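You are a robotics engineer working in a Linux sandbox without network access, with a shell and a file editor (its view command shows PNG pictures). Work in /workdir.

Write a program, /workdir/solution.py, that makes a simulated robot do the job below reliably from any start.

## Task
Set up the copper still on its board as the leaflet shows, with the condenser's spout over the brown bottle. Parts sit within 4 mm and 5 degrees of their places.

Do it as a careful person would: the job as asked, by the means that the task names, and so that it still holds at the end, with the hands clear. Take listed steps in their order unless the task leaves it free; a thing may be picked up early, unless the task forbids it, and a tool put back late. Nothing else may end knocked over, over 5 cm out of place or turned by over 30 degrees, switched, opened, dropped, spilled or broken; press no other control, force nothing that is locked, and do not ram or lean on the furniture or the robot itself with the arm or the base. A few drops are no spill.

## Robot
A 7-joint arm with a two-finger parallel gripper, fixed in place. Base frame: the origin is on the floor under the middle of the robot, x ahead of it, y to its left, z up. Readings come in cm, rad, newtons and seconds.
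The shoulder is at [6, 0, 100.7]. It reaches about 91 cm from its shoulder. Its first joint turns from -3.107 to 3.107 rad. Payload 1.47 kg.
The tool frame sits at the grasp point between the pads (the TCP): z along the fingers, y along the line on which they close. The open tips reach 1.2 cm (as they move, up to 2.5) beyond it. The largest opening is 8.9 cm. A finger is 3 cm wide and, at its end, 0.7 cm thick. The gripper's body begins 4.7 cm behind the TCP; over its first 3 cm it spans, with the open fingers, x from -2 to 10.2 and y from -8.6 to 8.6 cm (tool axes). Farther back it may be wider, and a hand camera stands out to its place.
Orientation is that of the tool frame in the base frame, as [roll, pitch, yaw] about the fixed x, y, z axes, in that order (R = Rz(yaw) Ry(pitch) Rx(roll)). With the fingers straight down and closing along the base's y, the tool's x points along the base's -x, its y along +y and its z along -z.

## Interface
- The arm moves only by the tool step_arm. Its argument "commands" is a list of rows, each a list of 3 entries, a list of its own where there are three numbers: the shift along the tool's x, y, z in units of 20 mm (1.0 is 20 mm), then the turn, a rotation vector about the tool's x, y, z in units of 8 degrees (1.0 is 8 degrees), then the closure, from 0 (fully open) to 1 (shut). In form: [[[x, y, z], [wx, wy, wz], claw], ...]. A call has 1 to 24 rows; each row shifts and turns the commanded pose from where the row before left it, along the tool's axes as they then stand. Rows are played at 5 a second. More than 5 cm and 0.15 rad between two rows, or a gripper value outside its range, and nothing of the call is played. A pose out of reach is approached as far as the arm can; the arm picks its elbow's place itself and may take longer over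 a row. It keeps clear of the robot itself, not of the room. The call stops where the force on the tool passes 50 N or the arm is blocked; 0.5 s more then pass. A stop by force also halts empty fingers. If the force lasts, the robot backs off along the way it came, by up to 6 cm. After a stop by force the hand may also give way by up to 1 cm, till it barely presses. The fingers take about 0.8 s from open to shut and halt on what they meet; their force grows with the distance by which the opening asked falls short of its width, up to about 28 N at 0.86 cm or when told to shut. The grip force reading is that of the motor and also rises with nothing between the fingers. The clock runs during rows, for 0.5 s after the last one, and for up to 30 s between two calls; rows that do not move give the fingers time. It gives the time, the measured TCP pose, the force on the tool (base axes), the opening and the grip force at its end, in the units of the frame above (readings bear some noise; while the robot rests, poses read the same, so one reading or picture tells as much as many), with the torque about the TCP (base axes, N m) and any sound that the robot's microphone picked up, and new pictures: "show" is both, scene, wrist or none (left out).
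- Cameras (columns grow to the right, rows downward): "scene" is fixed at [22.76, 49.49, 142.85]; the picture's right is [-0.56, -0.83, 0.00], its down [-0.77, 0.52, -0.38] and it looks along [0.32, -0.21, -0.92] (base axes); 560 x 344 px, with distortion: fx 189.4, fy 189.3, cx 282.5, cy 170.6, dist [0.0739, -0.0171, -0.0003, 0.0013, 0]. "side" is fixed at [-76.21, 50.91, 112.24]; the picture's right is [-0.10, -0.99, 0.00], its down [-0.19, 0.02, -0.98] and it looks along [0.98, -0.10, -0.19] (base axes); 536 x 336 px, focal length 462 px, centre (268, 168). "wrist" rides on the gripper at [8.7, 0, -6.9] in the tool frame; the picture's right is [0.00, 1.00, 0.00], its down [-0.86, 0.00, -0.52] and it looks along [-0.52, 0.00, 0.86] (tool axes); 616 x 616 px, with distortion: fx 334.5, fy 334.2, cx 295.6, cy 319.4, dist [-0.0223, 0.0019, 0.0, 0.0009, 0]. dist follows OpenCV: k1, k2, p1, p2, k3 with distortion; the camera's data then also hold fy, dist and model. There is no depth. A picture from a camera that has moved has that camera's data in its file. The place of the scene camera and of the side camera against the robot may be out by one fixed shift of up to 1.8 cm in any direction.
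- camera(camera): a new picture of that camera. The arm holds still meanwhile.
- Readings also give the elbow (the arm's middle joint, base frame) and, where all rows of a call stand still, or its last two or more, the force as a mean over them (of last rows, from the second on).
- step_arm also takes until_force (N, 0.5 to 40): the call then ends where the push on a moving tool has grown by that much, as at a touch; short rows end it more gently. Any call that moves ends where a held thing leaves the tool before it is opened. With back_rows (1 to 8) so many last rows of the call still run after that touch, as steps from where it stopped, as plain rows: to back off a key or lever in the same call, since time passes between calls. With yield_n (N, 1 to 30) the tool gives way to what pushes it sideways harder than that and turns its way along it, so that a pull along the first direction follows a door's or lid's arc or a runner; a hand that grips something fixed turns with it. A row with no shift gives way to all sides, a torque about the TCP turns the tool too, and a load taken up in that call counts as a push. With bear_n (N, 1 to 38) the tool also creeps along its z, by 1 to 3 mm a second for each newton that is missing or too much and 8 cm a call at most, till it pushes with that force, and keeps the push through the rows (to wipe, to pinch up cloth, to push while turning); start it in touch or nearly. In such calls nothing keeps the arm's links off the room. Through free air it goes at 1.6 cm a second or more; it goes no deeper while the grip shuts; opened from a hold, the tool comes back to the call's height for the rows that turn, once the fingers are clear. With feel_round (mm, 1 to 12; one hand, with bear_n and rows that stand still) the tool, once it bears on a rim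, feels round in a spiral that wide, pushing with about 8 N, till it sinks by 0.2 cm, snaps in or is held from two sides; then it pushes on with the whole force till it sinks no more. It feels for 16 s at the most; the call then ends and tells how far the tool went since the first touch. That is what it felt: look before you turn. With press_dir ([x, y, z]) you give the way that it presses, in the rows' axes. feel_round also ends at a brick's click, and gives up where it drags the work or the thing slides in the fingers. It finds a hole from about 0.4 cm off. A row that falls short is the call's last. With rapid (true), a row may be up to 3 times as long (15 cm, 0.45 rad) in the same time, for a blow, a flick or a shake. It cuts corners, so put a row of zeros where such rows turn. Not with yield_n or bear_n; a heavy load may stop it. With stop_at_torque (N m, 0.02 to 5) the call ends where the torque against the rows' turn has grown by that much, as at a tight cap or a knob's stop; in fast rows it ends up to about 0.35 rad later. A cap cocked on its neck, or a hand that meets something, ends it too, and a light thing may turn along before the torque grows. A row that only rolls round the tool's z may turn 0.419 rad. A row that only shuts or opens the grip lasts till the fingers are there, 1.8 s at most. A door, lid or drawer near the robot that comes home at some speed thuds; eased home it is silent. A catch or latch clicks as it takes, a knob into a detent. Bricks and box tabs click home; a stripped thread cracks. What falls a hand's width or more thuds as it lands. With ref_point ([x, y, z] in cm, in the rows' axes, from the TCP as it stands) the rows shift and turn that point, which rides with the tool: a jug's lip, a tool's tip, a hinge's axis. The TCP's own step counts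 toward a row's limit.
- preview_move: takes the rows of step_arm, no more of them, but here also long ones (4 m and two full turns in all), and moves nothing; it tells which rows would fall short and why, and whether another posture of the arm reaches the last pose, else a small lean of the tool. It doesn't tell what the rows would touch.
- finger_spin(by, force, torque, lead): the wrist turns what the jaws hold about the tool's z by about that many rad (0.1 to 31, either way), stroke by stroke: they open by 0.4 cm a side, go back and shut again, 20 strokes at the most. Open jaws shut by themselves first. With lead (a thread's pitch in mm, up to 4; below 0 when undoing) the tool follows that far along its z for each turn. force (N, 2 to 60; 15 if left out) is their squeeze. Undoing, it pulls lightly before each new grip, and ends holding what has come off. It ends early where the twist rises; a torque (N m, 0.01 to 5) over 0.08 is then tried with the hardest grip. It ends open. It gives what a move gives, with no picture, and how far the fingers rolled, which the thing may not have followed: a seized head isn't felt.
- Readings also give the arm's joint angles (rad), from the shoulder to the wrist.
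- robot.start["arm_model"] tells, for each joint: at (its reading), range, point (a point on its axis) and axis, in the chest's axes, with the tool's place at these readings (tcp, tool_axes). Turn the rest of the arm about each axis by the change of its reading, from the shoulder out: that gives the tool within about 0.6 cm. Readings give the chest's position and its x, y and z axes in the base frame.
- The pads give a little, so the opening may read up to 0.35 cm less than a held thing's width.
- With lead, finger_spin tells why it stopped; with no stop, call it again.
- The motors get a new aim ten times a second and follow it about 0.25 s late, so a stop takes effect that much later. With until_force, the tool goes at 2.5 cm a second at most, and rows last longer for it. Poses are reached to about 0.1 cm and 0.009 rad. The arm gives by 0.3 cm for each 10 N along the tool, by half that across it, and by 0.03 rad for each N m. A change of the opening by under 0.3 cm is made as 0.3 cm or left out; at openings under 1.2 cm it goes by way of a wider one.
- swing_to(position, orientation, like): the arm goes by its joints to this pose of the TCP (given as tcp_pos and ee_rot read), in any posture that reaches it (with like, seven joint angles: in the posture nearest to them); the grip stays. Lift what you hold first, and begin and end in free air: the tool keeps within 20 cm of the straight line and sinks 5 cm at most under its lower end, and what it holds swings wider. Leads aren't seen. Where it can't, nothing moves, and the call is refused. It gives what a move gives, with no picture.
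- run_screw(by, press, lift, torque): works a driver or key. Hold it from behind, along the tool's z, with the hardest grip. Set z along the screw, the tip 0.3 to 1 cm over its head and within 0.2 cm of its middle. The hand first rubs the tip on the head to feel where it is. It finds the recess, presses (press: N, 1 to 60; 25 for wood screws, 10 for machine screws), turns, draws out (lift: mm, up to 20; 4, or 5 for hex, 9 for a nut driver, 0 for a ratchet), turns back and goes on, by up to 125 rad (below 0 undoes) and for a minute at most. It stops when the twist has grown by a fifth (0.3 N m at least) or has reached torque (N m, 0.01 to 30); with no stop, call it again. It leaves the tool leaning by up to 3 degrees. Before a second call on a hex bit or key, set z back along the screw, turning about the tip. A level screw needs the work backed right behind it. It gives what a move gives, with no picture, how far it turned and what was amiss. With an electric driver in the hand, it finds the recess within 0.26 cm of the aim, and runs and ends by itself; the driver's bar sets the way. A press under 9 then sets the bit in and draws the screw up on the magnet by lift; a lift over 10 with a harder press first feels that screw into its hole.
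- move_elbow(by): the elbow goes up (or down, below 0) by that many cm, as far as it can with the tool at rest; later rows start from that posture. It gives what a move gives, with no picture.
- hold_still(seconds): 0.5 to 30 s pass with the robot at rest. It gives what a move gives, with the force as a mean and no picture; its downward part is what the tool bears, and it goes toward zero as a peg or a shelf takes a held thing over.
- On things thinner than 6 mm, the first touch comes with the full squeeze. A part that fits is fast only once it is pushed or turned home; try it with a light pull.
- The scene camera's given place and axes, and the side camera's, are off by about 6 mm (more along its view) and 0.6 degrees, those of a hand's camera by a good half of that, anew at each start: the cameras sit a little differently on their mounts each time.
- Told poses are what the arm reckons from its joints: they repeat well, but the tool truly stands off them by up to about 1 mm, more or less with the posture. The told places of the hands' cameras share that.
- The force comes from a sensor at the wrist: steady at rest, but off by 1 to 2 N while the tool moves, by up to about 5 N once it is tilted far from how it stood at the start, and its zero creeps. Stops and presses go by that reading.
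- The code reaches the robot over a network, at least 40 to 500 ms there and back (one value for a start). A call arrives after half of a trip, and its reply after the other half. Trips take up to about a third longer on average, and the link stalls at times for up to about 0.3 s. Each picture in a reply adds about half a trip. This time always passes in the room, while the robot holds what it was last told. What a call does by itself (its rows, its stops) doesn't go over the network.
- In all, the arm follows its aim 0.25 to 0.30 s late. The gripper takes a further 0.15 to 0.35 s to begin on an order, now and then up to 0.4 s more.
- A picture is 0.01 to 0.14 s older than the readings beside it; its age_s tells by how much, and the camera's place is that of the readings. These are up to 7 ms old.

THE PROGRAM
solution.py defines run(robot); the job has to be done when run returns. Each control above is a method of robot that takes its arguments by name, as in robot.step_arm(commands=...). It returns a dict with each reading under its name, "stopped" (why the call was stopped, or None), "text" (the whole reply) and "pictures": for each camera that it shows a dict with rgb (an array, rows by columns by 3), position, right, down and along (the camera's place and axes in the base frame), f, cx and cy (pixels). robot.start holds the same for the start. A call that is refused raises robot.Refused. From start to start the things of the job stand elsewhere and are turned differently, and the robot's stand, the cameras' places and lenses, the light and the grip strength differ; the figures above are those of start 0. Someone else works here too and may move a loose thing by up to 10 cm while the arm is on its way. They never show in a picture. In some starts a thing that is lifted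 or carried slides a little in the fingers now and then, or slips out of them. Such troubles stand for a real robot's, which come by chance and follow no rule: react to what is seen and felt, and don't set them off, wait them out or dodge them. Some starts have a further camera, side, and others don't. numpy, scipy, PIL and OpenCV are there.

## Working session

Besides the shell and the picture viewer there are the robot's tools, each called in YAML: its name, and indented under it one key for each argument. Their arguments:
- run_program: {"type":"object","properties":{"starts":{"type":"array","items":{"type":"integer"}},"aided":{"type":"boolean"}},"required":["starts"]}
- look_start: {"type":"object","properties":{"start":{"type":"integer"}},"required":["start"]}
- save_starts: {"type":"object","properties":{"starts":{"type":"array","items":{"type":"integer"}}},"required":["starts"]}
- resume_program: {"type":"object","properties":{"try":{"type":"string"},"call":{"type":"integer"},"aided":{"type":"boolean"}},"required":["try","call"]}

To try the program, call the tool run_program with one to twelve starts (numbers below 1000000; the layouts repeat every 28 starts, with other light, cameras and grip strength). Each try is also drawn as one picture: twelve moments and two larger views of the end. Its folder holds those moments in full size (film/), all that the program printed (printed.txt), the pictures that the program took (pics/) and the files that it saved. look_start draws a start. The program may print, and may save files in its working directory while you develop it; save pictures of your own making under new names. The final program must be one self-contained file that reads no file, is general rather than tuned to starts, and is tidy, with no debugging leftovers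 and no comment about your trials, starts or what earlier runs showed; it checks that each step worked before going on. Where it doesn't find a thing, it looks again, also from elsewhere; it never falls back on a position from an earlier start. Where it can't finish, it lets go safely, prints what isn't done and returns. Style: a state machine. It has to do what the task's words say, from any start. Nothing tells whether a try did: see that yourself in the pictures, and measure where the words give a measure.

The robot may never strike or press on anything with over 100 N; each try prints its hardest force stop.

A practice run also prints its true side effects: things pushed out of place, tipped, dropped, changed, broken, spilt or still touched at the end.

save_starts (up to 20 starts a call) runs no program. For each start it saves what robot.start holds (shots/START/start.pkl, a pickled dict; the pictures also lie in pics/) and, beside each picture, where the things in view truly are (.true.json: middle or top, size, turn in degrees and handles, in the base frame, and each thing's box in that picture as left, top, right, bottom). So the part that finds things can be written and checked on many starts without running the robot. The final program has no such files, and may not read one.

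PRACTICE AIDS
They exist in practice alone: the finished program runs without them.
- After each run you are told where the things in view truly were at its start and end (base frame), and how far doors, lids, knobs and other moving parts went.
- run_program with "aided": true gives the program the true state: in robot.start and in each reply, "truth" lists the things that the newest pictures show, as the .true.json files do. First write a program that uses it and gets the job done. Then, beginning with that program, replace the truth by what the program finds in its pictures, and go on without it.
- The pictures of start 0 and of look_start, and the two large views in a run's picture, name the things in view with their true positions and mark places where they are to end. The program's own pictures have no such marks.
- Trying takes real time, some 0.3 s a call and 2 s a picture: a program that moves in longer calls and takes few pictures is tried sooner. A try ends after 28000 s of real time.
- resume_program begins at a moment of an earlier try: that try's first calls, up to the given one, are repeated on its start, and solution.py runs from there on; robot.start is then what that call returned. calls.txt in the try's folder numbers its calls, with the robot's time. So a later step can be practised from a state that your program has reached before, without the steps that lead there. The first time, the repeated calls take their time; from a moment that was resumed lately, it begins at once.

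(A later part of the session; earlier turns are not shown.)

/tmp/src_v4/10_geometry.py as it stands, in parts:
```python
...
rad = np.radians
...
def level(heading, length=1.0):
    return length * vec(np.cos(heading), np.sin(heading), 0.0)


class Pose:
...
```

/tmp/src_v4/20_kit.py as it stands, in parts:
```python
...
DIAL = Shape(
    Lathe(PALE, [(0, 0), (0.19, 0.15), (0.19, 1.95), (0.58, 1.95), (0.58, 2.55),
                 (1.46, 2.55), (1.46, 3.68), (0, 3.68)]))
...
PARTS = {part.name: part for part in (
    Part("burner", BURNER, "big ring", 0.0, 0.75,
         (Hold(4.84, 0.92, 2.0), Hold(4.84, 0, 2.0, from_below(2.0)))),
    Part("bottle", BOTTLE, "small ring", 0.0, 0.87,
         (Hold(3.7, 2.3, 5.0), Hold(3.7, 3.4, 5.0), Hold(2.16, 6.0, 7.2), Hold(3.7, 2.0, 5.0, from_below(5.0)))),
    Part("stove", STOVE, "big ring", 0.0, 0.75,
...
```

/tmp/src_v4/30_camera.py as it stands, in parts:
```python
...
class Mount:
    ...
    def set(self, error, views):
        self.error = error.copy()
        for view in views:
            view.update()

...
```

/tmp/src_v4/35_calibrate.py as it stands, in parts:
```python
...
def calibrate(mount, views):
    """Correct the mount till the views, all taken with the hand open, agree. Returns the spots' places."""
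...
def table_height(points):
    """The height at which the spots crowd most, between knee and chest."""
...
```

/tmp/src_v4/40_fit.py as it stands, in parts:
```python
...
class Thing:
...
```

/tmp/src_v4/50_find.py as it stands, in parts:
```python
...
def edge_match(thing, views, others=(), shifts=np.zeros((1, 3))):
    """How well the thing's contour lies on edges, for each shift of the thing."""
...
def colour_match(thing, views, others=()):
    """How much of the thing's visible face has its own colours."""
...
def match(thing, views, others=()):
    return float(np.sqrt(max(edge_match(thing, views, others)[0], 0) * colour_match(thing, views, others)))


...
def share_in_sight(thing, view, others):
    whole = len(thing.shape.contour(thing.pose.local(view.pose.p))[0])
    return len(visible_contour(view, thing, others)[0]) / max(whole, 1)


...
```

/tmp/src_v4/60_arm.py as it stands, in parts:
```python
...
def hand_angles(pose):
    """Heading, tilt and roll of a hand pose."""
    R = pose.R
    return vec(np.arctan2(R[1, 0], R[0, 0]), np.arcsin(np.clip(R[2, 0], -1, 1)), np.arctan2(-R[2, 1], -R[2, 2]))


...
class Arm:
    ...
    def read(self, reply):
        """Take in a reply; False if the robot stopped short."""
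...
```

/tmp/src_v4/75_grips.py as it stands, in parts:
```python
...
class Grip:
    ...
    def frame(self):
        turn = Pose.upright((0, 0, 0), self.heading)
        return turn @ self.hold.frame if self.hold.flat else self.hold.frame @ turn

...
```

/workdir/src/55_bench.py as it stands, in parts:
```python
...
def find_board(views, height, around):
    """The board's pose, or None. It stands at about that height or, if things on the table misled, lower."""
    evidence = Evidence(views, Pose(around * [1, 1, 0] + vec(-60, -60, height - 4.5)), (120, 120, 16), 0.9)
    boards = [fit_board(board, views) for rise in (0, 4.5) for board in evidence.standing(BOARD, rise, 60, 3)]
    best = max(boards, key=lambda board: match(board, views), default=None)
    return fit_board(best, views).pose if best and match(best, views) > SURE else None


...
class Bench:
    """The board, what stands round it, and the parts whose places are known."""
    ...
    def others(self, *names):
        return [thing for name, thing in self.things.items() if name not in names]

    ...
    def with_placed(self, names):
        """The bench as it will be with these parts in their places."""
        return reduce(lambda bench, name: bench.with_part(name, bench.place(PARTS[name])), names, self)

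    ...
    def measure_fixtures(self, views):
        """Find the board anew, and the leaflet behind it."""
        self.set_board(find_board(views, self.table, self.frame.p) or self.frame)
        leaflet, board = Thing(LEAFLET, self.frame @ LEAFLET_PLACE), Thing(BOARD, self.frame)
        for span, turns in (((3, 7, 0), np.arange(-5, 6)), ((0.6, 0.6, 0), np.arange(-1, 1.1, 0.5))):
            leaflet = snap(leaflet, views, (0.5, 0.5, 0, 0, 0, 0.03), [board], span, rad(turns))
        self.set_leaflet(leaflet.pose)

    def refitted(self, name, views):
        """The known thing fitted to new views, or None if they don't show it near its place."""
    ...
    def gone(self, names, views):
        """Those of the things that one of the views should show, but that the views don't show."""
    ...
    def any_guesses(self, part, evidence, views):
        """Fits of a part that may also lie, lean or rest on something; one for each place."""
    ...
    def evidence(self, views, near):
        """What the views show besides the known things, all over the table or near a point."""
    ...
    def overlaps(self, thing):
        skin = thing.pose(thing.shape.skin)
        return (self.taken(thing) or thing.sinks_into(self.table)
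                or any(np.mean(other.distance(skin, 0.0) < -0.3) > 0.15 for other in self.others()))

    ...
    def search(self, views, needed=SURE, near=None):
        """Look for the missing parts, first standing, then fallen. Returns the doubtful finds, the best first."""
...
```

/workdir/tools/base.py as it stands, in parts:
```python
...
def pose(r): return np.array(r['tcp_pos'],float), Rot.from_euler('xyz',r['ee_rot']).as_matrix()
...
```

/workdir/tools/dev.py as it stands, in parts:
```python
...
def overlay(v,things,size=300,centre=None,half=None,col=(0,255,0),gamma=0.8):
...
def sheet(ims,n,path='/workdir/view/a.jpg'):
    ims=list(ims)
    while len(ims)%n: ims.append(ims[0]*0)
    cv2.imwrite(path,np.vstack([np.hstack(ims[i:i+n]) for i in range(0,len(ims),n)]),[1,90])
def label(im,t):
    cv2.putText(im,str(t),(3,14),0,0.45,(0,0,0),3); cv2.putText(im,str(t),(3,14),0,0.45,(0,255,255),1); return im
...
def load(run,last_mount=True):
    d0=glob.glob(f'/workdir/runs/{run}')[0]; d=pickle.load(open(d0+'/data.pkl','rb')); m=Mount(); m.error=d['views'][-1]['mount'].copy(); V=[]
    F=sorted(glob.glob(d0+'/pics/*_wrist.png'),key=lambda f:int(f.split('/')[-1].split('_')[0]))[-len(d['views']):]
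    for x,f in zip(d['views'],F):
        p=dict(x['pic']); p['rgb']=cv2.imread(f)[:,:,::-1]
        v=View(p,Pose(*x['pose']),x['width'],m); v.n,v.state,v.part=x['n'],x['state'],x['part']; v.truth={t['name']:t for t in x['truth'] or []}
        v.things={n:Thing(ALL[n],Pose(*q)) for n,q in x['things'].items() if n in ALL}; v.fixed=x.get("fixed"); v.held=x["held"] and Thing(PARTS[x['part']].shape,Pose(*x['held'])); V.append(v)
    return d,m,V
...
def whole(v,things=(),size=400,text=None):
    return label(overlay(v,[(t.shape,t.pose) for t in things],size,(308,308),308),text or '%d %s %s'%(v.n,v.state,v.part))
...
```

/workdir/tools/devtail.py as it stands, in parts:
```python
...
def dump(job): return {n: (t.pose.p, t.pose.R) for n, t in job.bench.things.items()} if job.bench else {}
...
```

```bash
cd /workdir; for s in 1123 1131; do ls runs/040_start$s runs/040_start$s/pics; cat runs/040_start$s/printed.txt; cat runs/040_start$s/calls.txt; done; ls runs/040_start1120/pics | wc -l; free -m; cat tools/dev.py
```

```text
runs/040_start1123:
calls.txt
film
film.png
pics
printed.txt
solution.py

runs/040_start1123/pics:
000_scene.json
000_scene.png
000_side.json
000_side.png
000_wrist.json
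000_wrist.png
004_wrist.json
004_wrist.png
006_wrist.json
006_wrist.png
008_wrist.json
008_wrist.png
011_wrist.json
011_wrist.png
013_wrist.json
013_wrist.png
016_wrist.json
016_wrist.png
019_wrist.json
019_wrist.png
022_wrist.json
022_wrist.png
024_wrist.json
024_wrist.png
028_wrist.json
028_wrist.png
1 1.8 s step_arm
2 5.7 s swing_to
3 5.8 s camera
4 7.4 s swing_to
5 7.5 s camera
6 9.7 s swing_to
7 9.8 s camera
8 20.2 s step_arm
9 20.3 s camera
10 22.6 s step_arm
11 22.6 s camera
12 26.1 s step_arm
13 26.2 s camera
14 27.8 s swing_to
15 30.0 s step_arm
16 30.1 s camera
17 33.3 s step_arm
18 33.4 s camera
19 36.3 s step_arm
20 36.4 s camera
21 37.8 s swing_to
22 41.1 s step_arm
23 41.2 s camera
runs/040_start1131:
calls.txt
film
film.png
pics
printed.txt
solution.py

runs/040_start1131/pics:
000_scene.json
000_scene.png
000_side.json
000_side.png
000_wrist.json
000_wrist.png
003_wrist.json
003_wrist.png
006_wrist.json
006_wrist.png
008_wrist.json
008_wrist.png
011_wrist.json
011_wrist.png
015_wrist.json
015_wrist.png
019_wrist.json
019_wrist.png
023_wrist.json
023_wrist.png
026_wrist.json
026_wrist.png
029_wrist.json
029_wrist.png
031_wrist.json
031_wrist.png
1 1.7 s step_arm
2 4.5 s swing_to
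3 4.7 s camera
4 6.4 s swing_to
5 6.7 s camera
6 9.0 s swing_to
7 9.3 s camera
8 18.1 s step_arm
9 18.3 s camera
10 20.5 s swing_to
11 24.0 s step_arm
12 24.3 s camera
13 26.4 s swing_to
14 29.1 s step_arm
15 29.4 s camera
16 31.1 s swing_to
17 34.2 s step_arm
18 34.5 s camera
19 36.1 s swing_to
20 38.5 s step_arm
21 38.7 s camera
22 42.5 s step_arm
23 42.7 s camera
24 44.9 s step_arm
25 45.2 s camera
258
               total        used        free      shared  buff/cache   available
Mem:            3984         373        3510          13         342        3611
Swap:              0           0           0
import glob, pickle, sys, os, time, json
import numpy as np
np.set_printoptions(precision=2,suppress=True,linewidth=170)
for _f in sorted(glob.glob('/workdir/src/[0-8]*.py')): exec(compile(open(_f).read(),_f,'exec'))
def views1():
    m=Mount(); m.error=np.load('/workdir/tools/corr1.npy'); V=[]
    for f in sorted(glob.glob('/workdir/runs/006_start1/v_*.pkl'))+sorted(glob.glob('/workdir/runs/005_start1/v_*.pkl')):
        d=pickle.load(open(f,'rb')); w=[6.69,4.41,2.2,0][len(V)-24] if d['tag']=='claw' else 8.87
        v=View(d['pic'],Pose(d['pos'],Rotation.from_euler('xyz',d['rot']).as_matrix()),w,m); v.tag=d['tag']; V.append(v)
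    return V
def overlay(v,things,size=300,centre=None,half=None,col=(0,255,0),gamma=0.8):
    P=[v.project(p(s.contour(p.local(v.pose.p))[0])) for s,p in things]; A=np.vstack(P) if P else np.zeros((1,2))
    c=(A.max(0)+A.min(0))/2 if centre is None else np.array(centre,float); h=max(np.ptp(A,axis=0).max()/2*1.15+4,12) if half is None else half
    k=size/(2*h); M=np.array([[-k,0,size/2+k*c[0]],[0,-k,size/2+k*c[1]]])
    im=cv2.warpAffine(v.rgb[:,:,::-1].copy(),M,(size,size),flags=cv2.INTER_CUBIC); im=(255*(im/255.)**gamma).astype(np.uint8)
    for q in P:
        for u,ok in zip(q@M[:,:2].T+M[:,2],v.shows(q)):
            if abs(u).max()<5000: cv2.circle(im,tuple((u*16).round().astype(int).tolist()),14,col if ok else (0,0,255),-1,cv2.LINE_AA,4)
    return im
def sheet(ims,n,path='/workdir/view/a.jpg'):
    ims=list(ims)
    while len(ims)%n: ims.append(ims[0]*0)
    cv2.imwrite(path,np.vstack([np.hstack(ims[i:i+n]) for i in range(0,len(ims),n)]),[1,90])
def label(im,t):
    cv2.putText(im,str(t),(3,14),0,0.45,(0,0,0),3); cv2.putText(im,str(t),(3,14),0,0.45,(0,255,255),1); return im
def truth(s):
    out={}
    for f in glob.glob(f'/workdir/shots/{s}/pics/*.true.json'):
        j=json.load(open(f))
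        for t in (j if isinstance(j,list) else j['things']): out[t['name']]=t
    return out
def table_frame(s):
    "pose of start-1-like table frame in the base frame of start s"
    t=truth(s)['swan neck pipe']
    yaw=rad(t['yaw']+90); c=np.array(t['centre'],float)
    R=rotation(UP*yaw)
    t1=truth(1)['swan neck pipe']
    return Pose(c-R@np.array(t1['centre']),R)
def survey(s,cal=True,aim=False):
    f=sorted(glob.glob(f'/workdir/runs/00[89]_start{s}/data.pkl'))[-1]; d=pickle.load(open(f,'rb')); m=Mount(); V=[]
    c=f'/workdir/tools/mount{s}.npy'
    if cal and os.path.exists(c): m.error=np.load(c)
    for x in d['views']:
        v=View(x['pic'],Pose(*x['pose']),x['width'],m); v.tag=x['tag']
        if aim: v.told=Pose(*x['aim'])@Pose(*x['pose']).inverse()@v.told; v.update()
        V.append(v)
    return m,V
STARTS=[0,2,3,5,8,11,17,20,23,25,27]
NAMES={'spirit burner':BURNER,'receiver bottle':BOTTLE,'stove ring':STOVE,'copper pot':POT,'herb sieve':SIEVE,'herb column':COLUMN,'onion head':HEAD,'condenser cup':CUP,'cooling coil':COIL,'swan neck pipe':PIPE,'dial thermometer':DIAL}
def true_pose(t):
    n=t['name']; yaw=rad(t['yaw']); c=np.array(t['centre'],float); c[2]=t['foot_top_z'][0]
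    if n=='condenser cup': c-=level(yaw,2.05)
    if n=='swan neck pipe': c-=level(yaw,5.8)
    return Pose.upright(c,yaw)
def true_things(s):
    T=truth(s); out={n:Thing(sh,true_pose(T[n])) for n,sh in NAMES.items()}
    out['board']=Thing(BOARD,table_frame(s)@Pose((48.3,-0.44,73))); out['rack']=Thing(RACK,out['swan neck pipe'].pose)
    return out
TRUE=dict(zip(PARTS,NAMES))
ALL={**{n:p.shape for n,p in PARTS.items()},**{n:f[0] for n,f in FITTINGS.items()},'leaflet':LEAFLET,'foot':LEAFLET_FOOT,'rack':RACK}
def load(run,last_mount=True):
    d0=glob.glob(f'/workdir/runs/{run}')[0]; d=pickle.load(open(d0+'/data.pkl','rb')); m=Mount(); m.error=d['views'][-1]['mount'].copy(); V=[]
    F=sorted(glob.glob(d0+'/pics/*_wrist.png'),key=lambda f:int(f.split('/')[-1].split('_')[0]))[-len(d['views']):]
    for x,f in zip(d['views'],F):
        p=dict(x['pic']); p['rgb']=cv2.imread(f)[:,:,::-1]
        v=View(p,Pose(*x['pose']),x['width'],m); v.n,v.state,v.part=x['n'],x['state'],x['part']; v.truth={t['name']:t for t in x['truth'] or []}
        v.things={n:Thing(ALL[n],Pose(*q)) for n,q in x['things'].items() if n in ALL}; v.fixed=x.get("fixed"); v.held=x["held"] and Thing(PARTS[x['part']].shape,Pose(*x['held'])); V.append(v)
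    return d,m,V
def bench_at(v):
    b=Bench(v.things['plank'].pose); b.things=dict(v.things); b.fixed=set(v.fixed or b.fixed); b.cluttered=False; return b
def whole(v,things=(),size=400,text=None):
    return label(overlay(v,[(t.shape,t.pose) for t in things],size,(308,308),308),text or '%d %s %s'%(v.n,v.state,v.part))
def raw(run,like):
    "the views of a run without recorder; like: a recorded run of the same start"
    d,_,W=load(like); off=W[0].tool.inverse()@W[0].told; m=Mount(); V=[]
    for f in sorted(glob.glob(f'/workdir/runs/{run}/pics/*_wrist.png'),key=lambda f:int(f.split('/')[-1].split('_')[0]))[1:]:
        j=json.load(open(f[:-3]+'json')); p=dict(j); p['rgb']=cv2.imread(f)[:,:,::-1]
        u,_,vt=np.linalg.svd(np.array([p['right'],p['down'],p['along']],float).T)
        v=View(p,Pose(p['position'],u@vt)@off.inverse(),OPEN,m); v.n=int(f.split('/')[-1].split('_')[0]); v.state=v.part=''; V.append(v)
    return d,m,V
```

save_starts:
  starts: [1120,1123,1131]

```text
shots/1120: start.pkl, pics/000_scene.true.json, pics/000_wrist.true.json, pics/000_side.true.json
shots/1123: start.pkl, pics/000_scene.true.json, pics/000_wrist.true.json, pics/000_side.true.json
shots/1131: start.pkl, pics/000_scene.true.json, pics/000_wrist.true.json, pics/000_side.true.json
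```

```bash
cd /workdir; (python tools/t_replay.py 040_start1123 > /tmp/a.txt 2>&1 &  python tools/t_replay.py 040_start1131 > /tmp/b.txt 2>&1; wait); cat /tmp/a.txt /tmp/b.txt
```

```text
load           0.0 s  peak 130 MB now 130 MB virt peak 517
cal3           0.5 s  peak 215 MB now 189 MB virt peak 666
board          3.9 s  peak 371 MB now 234 MB virt peak 847
72.87348973057539 [53.56  4.55 72.88] 0.05202915534321187
cal10          5.7 s  peak 371 MB now 278 MB virt peak 847
fixtures      16.5 s  peak 508 MB now 393 MB virt peak 984
[53.38  4.67 72.91] 0.10317654278307149
search        23.8 s  peak 508 MB now 418 MB virt peak 984
plank [53.38  4.67 73.71] 0
big ring [53.37 12.02 74.9 ] 0
stand [53.39  0.49 79.06] 0
small ring [53.4  -6.2  74.94] 0
leaflet [65.93 -8.02 87.32] 18
foot [67.45 -8.03 73.11] 0
sieve [45.41 23.44 74.7 ] 0
stove [49.6  33.73 75.71] 0
pot [36.24 34.77 76.81] 0
burner [37.49 16.59 75.04] 0
head [61.55 31.81 76.52] 0
column [65.16 19.08 75.51] 0
pipe [37.83  4.93 79.61] 0
rack [37.83  2.38 76.81] 0
coil [ 53.32 -18.42  77.41] 0
bottle [ 38.08 -28.46  76.51] 0
cup [41.37 -8.71 76.21] 0
thermometer [56.94 -9.98 74.48] 90
[]
load           0.0 s  peak 130 MB now 130 MB virt peak 517
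cal3           0.6 s  peak 215 MB now 188 MB virt peak 665
board          4.0 s  peak 370 MB now 233 MB virt peak 846
72.98608670720083 [38.04 44.71 72.84] 45.19305990806818
cal10          5.7 s  peak 370 MB now 245 MB virt peak 846
fixtures      16.2 s  peak 505 MB now 389 MB virt peak 981
[37.99 44.6  72.97] 45.0937670777591
search        23.7 s  peak 505 MB now 425 MB virt peak 981
plank [37.99 44.6  73.77] 0
big ring [32.78 49.79 74.96] 0
stand [40.95 41.65 79.12] 0
small ring [45.69 36.93 75.01] 0
leaflet [55.97 44.57 87.39] 18
foot [57.05 45.65 73.17] 0
sieve [31.49 37.26 74.76] 0
stove [18.42 63.86 75.77] 0
column [34.75 61.63 75.57] 0
burner [16.62 41.44 75.1 ] 0
pot [ 9.36 52.25 76.87] 0
head [29.54 71.21 76.58] 0
coil [51.13 19.84 77.47] 0
bottle [53.39 28.13 76.57] 0
pipe [26.82 33.82 79.67] 0
rack [28.63 32.02 76.87] 0
cup [40.66 27.91 76.27] 0
thermometer [40.28 17.31 74.81] 0
[]
```

```bash
cd /workdir; cat > /tmp/t1120.py <<'EOF'
import sys; sys.argv=sys.argv[:1]
exec(open('/workdir/tools/t_replay.py').read())
m,V=rawviews('040_start1120'); t=time.process_time()
print([v.n for v in V[:40]])
h=table_height(calibrate(m,V[:3]))
fr=find_board(V[:3],h,np.array([6,0,0])+level(rad(25),45)); print(h,fr.p,np.degrees(fr.yaw))
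b=Bench(fr); calibrate(m,V[:10]); print(m.error)
b.measure_fixtures(V[:10]); print(b.frame.p,np.degrees(b.frame.yaw))
left=b.search(V[3:10])
for n,th in b.things.items(): print(n,th.centre,round(np.degrees(th.pose.lean)))
print([(p.name,th.centre) for p,th in left])
T=Thing(DIAL,Pose((56.4,31.5,73.0)))
print('match',match(T,V[3:10],b.others()),edge_match(T,V[3:10],b.others()),colour_match(T,V[3:10],b.others()))
sheet([label(overlay(v,[(T.shape,T.pose)],240,half=45,gamma=1),v.n) for v in V[3:27]],6)
pickle.dump((m.error,b.frame.p,b.frame.R),open('/tmp/s1120.pkl','wb'))
EOF
python /tmp/t1120.py; grep -B1 -A1 -n camera runs/040_start1120/calls.txt | grep camera | head -50 | awk '{printf "%s ", $2}'; python - <<'EOF'
import json,glob
for f in glob.glob('/workdir/shots/1120/pics/*.true.json'):
    j=json.load(open(f))
    for t in (j if isinstance(j,list) else j['things']):
        if 'therm' in t['name']: print(t)
EOF
```

```text
[4, 6, 9, 12, 16, 18, 23, 25, 28, 31, 34, 36, 40, 48, 51, 60, 64, 68, 71, 79, 81, 89, 92, 96, 100, 107, 109, 118, 122, 125, 129, 135, 138, 145, 147, 149, 153, 158, 161, 164]
72.8465769534489 [52.08 44.69 72.83] 45.22515876790442
[-0.   -0.    0.01  0.03 -0.13  0.24]
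[52.05 44.52 72.88] 45.03544004450216
plank [52.05 44.52 73.68] 0
big ring [46.85 49.71 74.87] 0
stand [55.01 41.56 79.03] 0
small ring [59.74 36.84 74.92] 0
leaflet [69.36 43.06 87.3 ] 18
foot [70.43 44.14 73.08] 0
sieve [38.87 43.8  74.67] 0
head [31.68 70.68 76.49] 0
pot [23.81 54.99 76.78] 0
stove [43.61 64.92 75.68] 0
coil [61.88 13.68 77.38] 0
burner [30.14 41.15 75.01] 0
column [50.58 71.72 75.48] 0
cup [65.38 27.15 76.18] 0
pipe [40.86 33.73 79.58] 0
rack [42.67 31.93 76.78] 0
bottle [46.71 37.57 76.48] 0
thermometer [56.34 31.5  74.83] 39
[]
match 0.0 [-0.04] 0.44396353377850045
6.9 9.5 13.0 22.6 28.3 33.0 38.7 43.1 47.2 52.1 88.6 92.3 99.4 110.6 113.8 130.1 135.9 141.4 148.8 161.6 164.7 180.5 187.0 192.2 199.2 210.2 213.6 232.6 239.4 244.7 251.8 263.4 266.2 281.1 286.2 289.8 297.0 308.2 313.0 319.4 326.6 333.5 338.4 345.5 356.0 358.9 376.6 385.6 394.7 402.0 {'name': 'dial thermometer', 'centre': [56.4, 31.5, 74.9], 'size': [3.0, 3.0, 3.7], 'yaw': 130.0, 'tilt': 37, 'foot_top_z': [72.4, 77.4], 'box': [468, 294, 502, 326]}
{'name': 'dial thermometer', 'centre': [56.4, 31.5, 74.9], 'size': [3.0, 3.0, 3.7], 'yaw': 130.0, 'tilt': 37, 'foot_top_z': [72.4, 77.4], 'box': [270, 188, 278, 197]}
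{'name': 'dial thermometer', 'centre': [56.4, 31.5, 74.9], 'size': [3.0, 3.0, 3.7], 'yaw': 130.0, 'tilt': 37, 'foot_top_z': [72.4, 77.4], 'box': [300, 149, 308, 158]}
```

View /workdir/view/a.jpg

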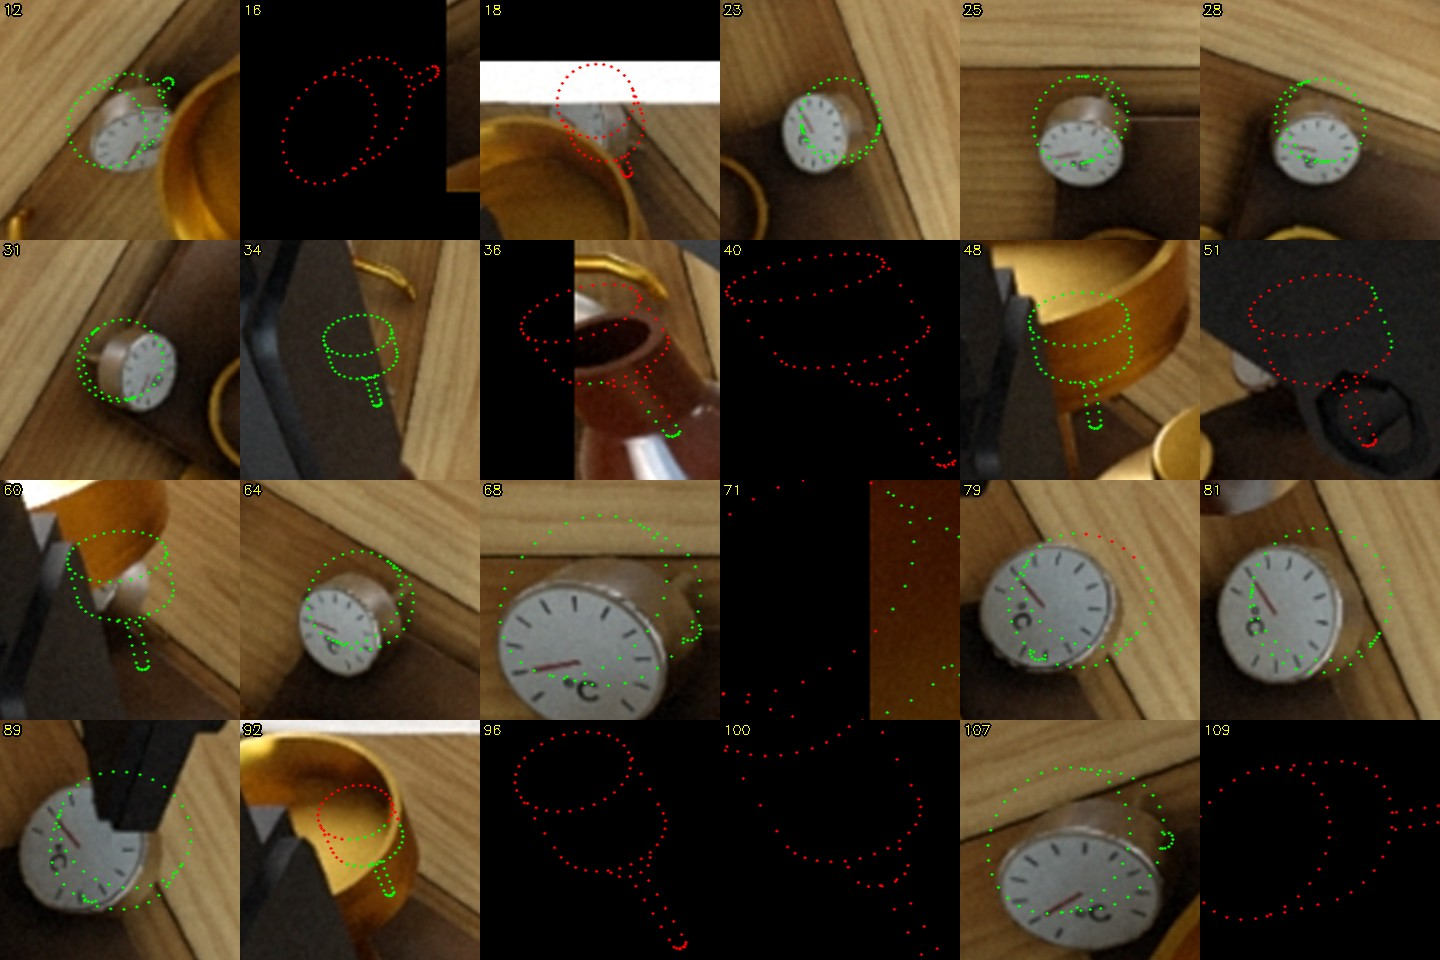

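```bash
cd /workdir; cat > /tmp/t1120b.py <<'EOF'
import sys; sys.argv=sys.argv[:1]
exec(open('/workdir/tools/t_replay.py').read())
m,V=rawviews('040_start1120')
e,p,R=pickle.load(open('/tmp/s1120.pkl','rb')); m.set(e,V)
b=Bench(Pose(p,R)); b.search(V[3:10]); T=b.things['thermometer']
pickle.dump({n:(t.pose.p,t.pose.R) for n,t in b.things.items()},open('/tmp/s1120b.pkl','wb'))
print(len(V))
times=[l.split()[1] for l in open('/workdir/runs/040_start1120/calls.txt') if 'camera' in l]
print(' '.join(f'{i}:{t}' for i,t in enumerate(times)))
sheet([label(overlay(v,[(T.shape,T.pose)],150,half=70,gamma=0.8),i) for i,v in list(enumerate(V))[48:]],12)
EOF
python /tmp/t1120b.py
```

```text
126
0:6.9 1:9.5 2:13.0 3:22.6 4:28.3 5:33.0 6:38.7 7:43.1 8:47.2 9:52.1 10:88.6 11:92.3 12:99.4 13:110.6 14:113.8 15:130.1 16:135.9 17:141.4 18:148.8 19:161.6 20:164.7 21:180.5 22:187.0 23:192.2 24:199.2 25:210.2 26:213.6 27:232.6 28:239.4 29:244.7 30:251.8 31:263.4 32:266.2 33:281.1 34:286.2 35:289.8 36:297.0 37:308.2 38:313.0 39:319.4 40:326.6 41:333.5 42:338.4 43:345.5 44:356.0 45:358.9 46:376.6 47:385.6 48:394.7 49:402.0 50:413.9 51:418.4 52:435.2 53:442.4 54:445.9 55:452.8 56:471.4 57:477.8 58:482.6 59:491.2 60:496.2 61:502.9 62:509.8 63:524.5 64:527.5 65:545.0 66:549.6 67:556.8 68:564.2 69:577.2 70:580.3 71:598.4 72:605.9 73:612.1 74:616.7 75:622.4 76:626.0 77:633.4 78:642.3 79:647.0 80:663.8 81:669.6 82:674.0 83:678.5 84:685.7 85:691.1 86:698.1 87:709.5 88:712.4 89:739.7 90:744.0 91:747.6 92:754.8 93:765.1 94:769.9 95:787.5 96:793.3 97:800.1 98:808.3 99:815.5 100:827.1 101:831.7 102:836.3 103:844.1 104:850.1 105:856.0 106:860.4 107:864.7 108:872.5 109:876.8 110:889.5 111:894.2 112:899.0 113:914.6 114:918.1 115:922.6 116:929.7 117:935.0 118:939.6 119:948.1 120:952.5 121:956.5 122:961.2 123:972.0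 124:975.8 125:980.5
```

View /workdir/view/a.jpg

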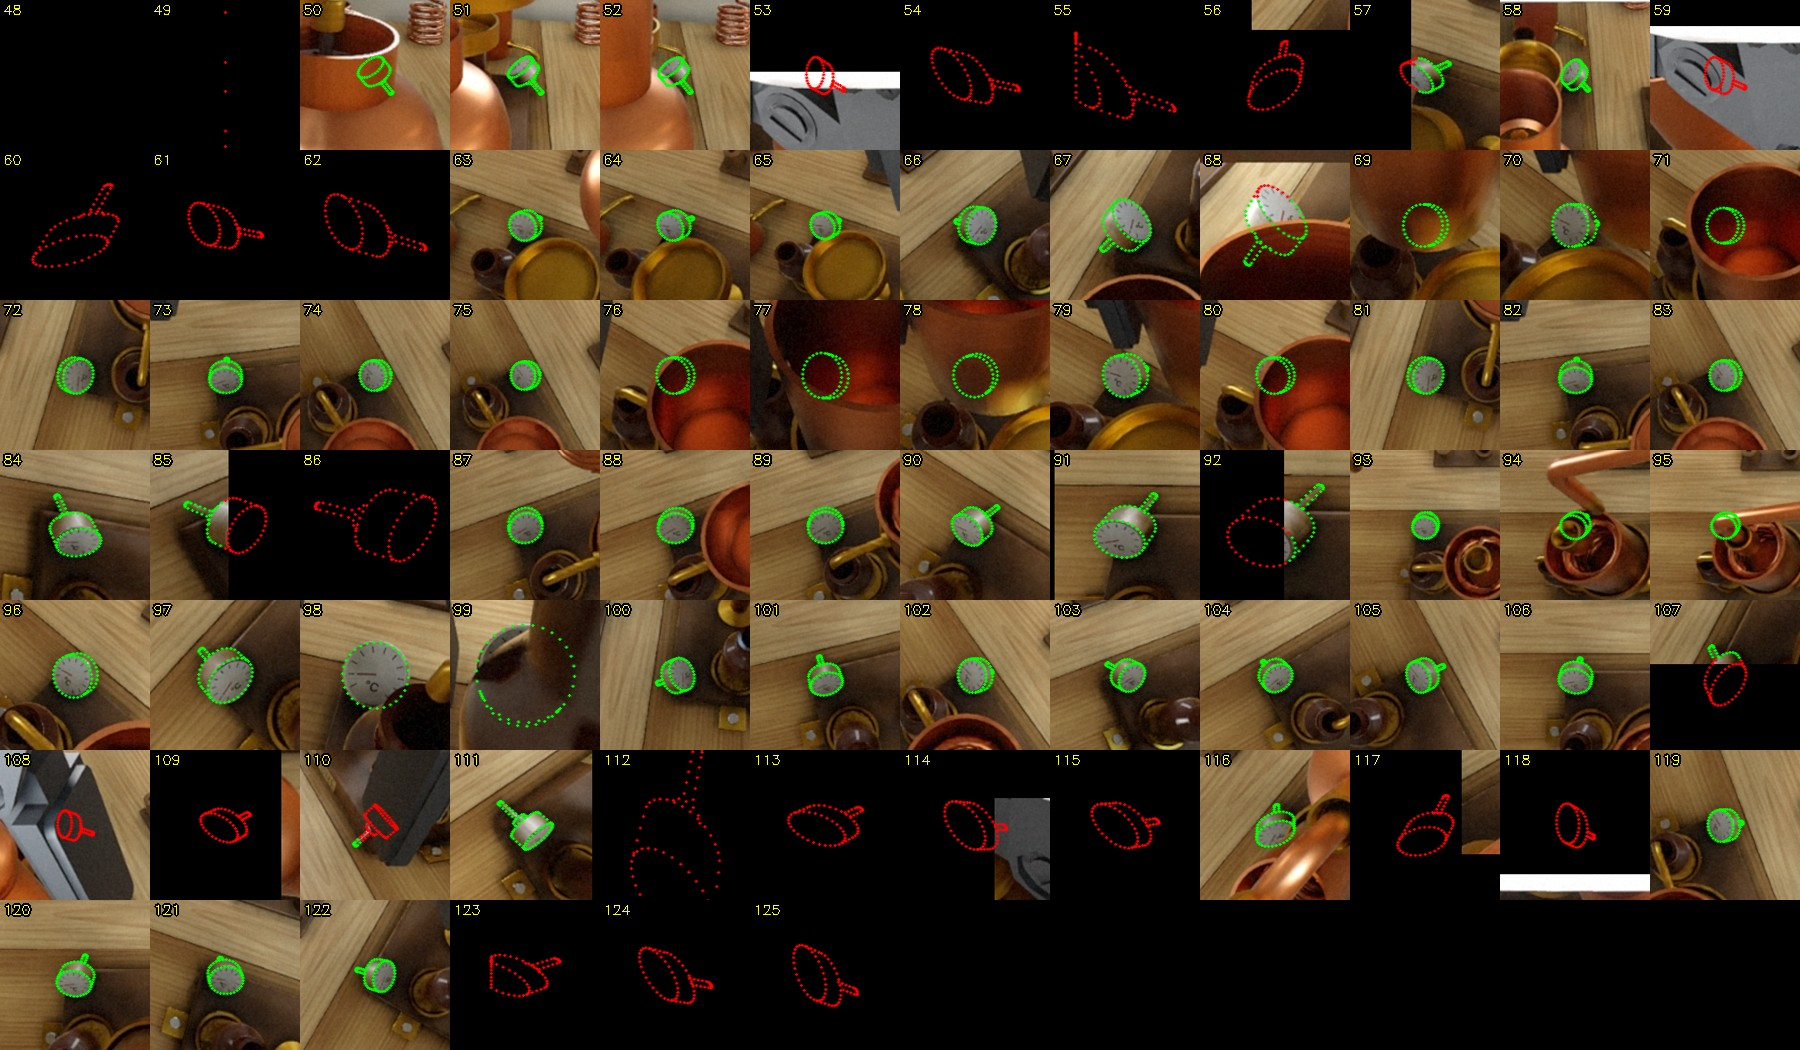

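```bash
cd /workdir; cat > /tmp/t1120c.py <<'EOF'
import sys; sys.argv=sys.argv[:1]
exec(open('/workdir/tools/t_replay.py').read())
m,V=rawviews('040_start1120')
e,p,R=pickle.load(open('/tmp/s1120.pkl','rb')); m.set(e,V)
b=Bench(Pose(p,R)); b.things={n:Thing(ALL[n],Pose(*q)) for n,q in pickle.load(open('/tmp/s1120b.pkl','rb')).items()}
b=b.with_placed(list(PARTS)[:-1]); b.fixed|=set(list(PARTS)[:-1])
T=b.things['thermometer']; O=b.others('thermometer')
for i in range(96,107):
    v=V[i]; print(i,'share %.2f'%share_in_sight(T,v,O),'edge %.2f col %.2f match %.2f'%(edge_match(T,[v],O)[0],colour_match(T,[v],O),match(T,[v],O)), b.gone(['thermometer'],[v]), b.refitted('thermometer',[v]) is not None, np.degrees(hand_angles(v.tool)), v.tool.p)
del b.things['thermometer']
for vs,near in ((V[100:103],None),(V[103:106],T.centre),(V[119:122],T.centre)):
    print('true',match(T,vs,O),edge_match(T,vs,O),colour_match(T,vs,O),b.overlaps(T))
    ev=b.evidence(vs,near)
    for g in b.any_guesses(PARTS['thermometer'],ev,vs):
        print('  ',g.centre,round(np.degrees(g.pose.lean)),'%.2f e %.2f c %.2f'%(match(g,vs,O),edge_match(g,vs,O)[0],colour_match(g,vs,O)),b.overlaps(g))
sheet([whole(V[i],[T],500,str(i)) for i in (97,98,99,100,101,102)],3)
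EOF
python /tmp/t1120c.py
```

```text
96 share 1.00 edge 0.33 col 0.71 match 0.49 [] True [87.58  0.18 -0.12] [56.27 32.51 93.13]
97 share 1.00 edge 0.28 col 0.60 match 0.41 [] True [-2.36 30.28  0.29] [48.92 31.85 86.22]
98 share 0.83 edge 0.30 col 0.74 match 0.47 [] True [56.27 -6.97  7.55] [57.79 31.67 83.48]
99 share 0.17 edge 0.19 col 0.24 match 0.21 [] True [55.71 -7.75  7.2 ] [56.78 31.57 77.44]
100 share 1.00 edge 0.33 col 0.56 match 0.43 [] True [-38.09   0.08   0.05] [58.51 29.87 99.82]
101 share 1.00 edge 0.36 col 0.59 match 0.46 [] True [32.08 30.13 -0.14] [48.6  26.68 98.22]
102 share 1.00 edge 0.34 col 0.74 match 0.50 [] True [102.09   0.2   -0.04] [55.77 34.27 99.84]
103 share 1.00 edge 0.34 col 0.59 match 0.44 [] True [25.04 14.97 -0.14] [ 64.84  16.44 100.88]
104 share 1.00 edge 0.36 col 0.65 match 0.48 [] True [15.04 30.08  0.02] [55.72 29.35 99.09]
105 share 1.00 edge 0.30 col 0.61 match 0.43 [] True [104.92  15.04   0.03] [ 51.36  26.11 100.84]
106 share 1.00 edge 0.28 col 0.65 match 0.43 [] True [45.28 30.13  0.06] [48.09 35.14 99.26]
true 0.5117674744432199 [0.38] 0.6804223911622066 False
   [56.86 32.07 74.72] 0 0.57 e 0.44 c 0.73 True
   [74.53 16.13 76.37] 125 0.27 e 0.09 c 0.80 False
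   [64.33  6.64 74.72] 0 0.10 e 0.01 c 0.80 False
   [66.15  8.45 74.72] 0 0.15 e 0.03 c 0.79 False
   [70.13 11.47 74.72] 0 0.16 e 0.03 c 0.82 False
   [ 47.67  48.39 102.02] 0 0.00 e 0.00 c 0.00 False
true 0.4949772148325222 [0.37] 0.6638018375114042 False
   [56.89 32.05 74.72] 0 0.57 e 0.45 c 0.74 True
   [56.85 31.74 79.5 ] 170 0.22 e 0.08 c 0.57 False
   [ 47.69  48.41 102.02] 0 0.00 e 0.00 c 0.00 False
true 0.5173251791722883 [0.38] 0.7057899134690956 False
   [56.43 31.53 74.75] 33 0.56 e 0.41 c 0.75 False
   [56.74 32.2  77.64] 180 0.37 e 0.17 c 0.83 False
   [63.19 33.19 74.72] 0 0.08 e 0.07 c 0.09 False
   [ 47.67  48.39 102.02] 0 0.00 e 0.00 c 0.00 False
```

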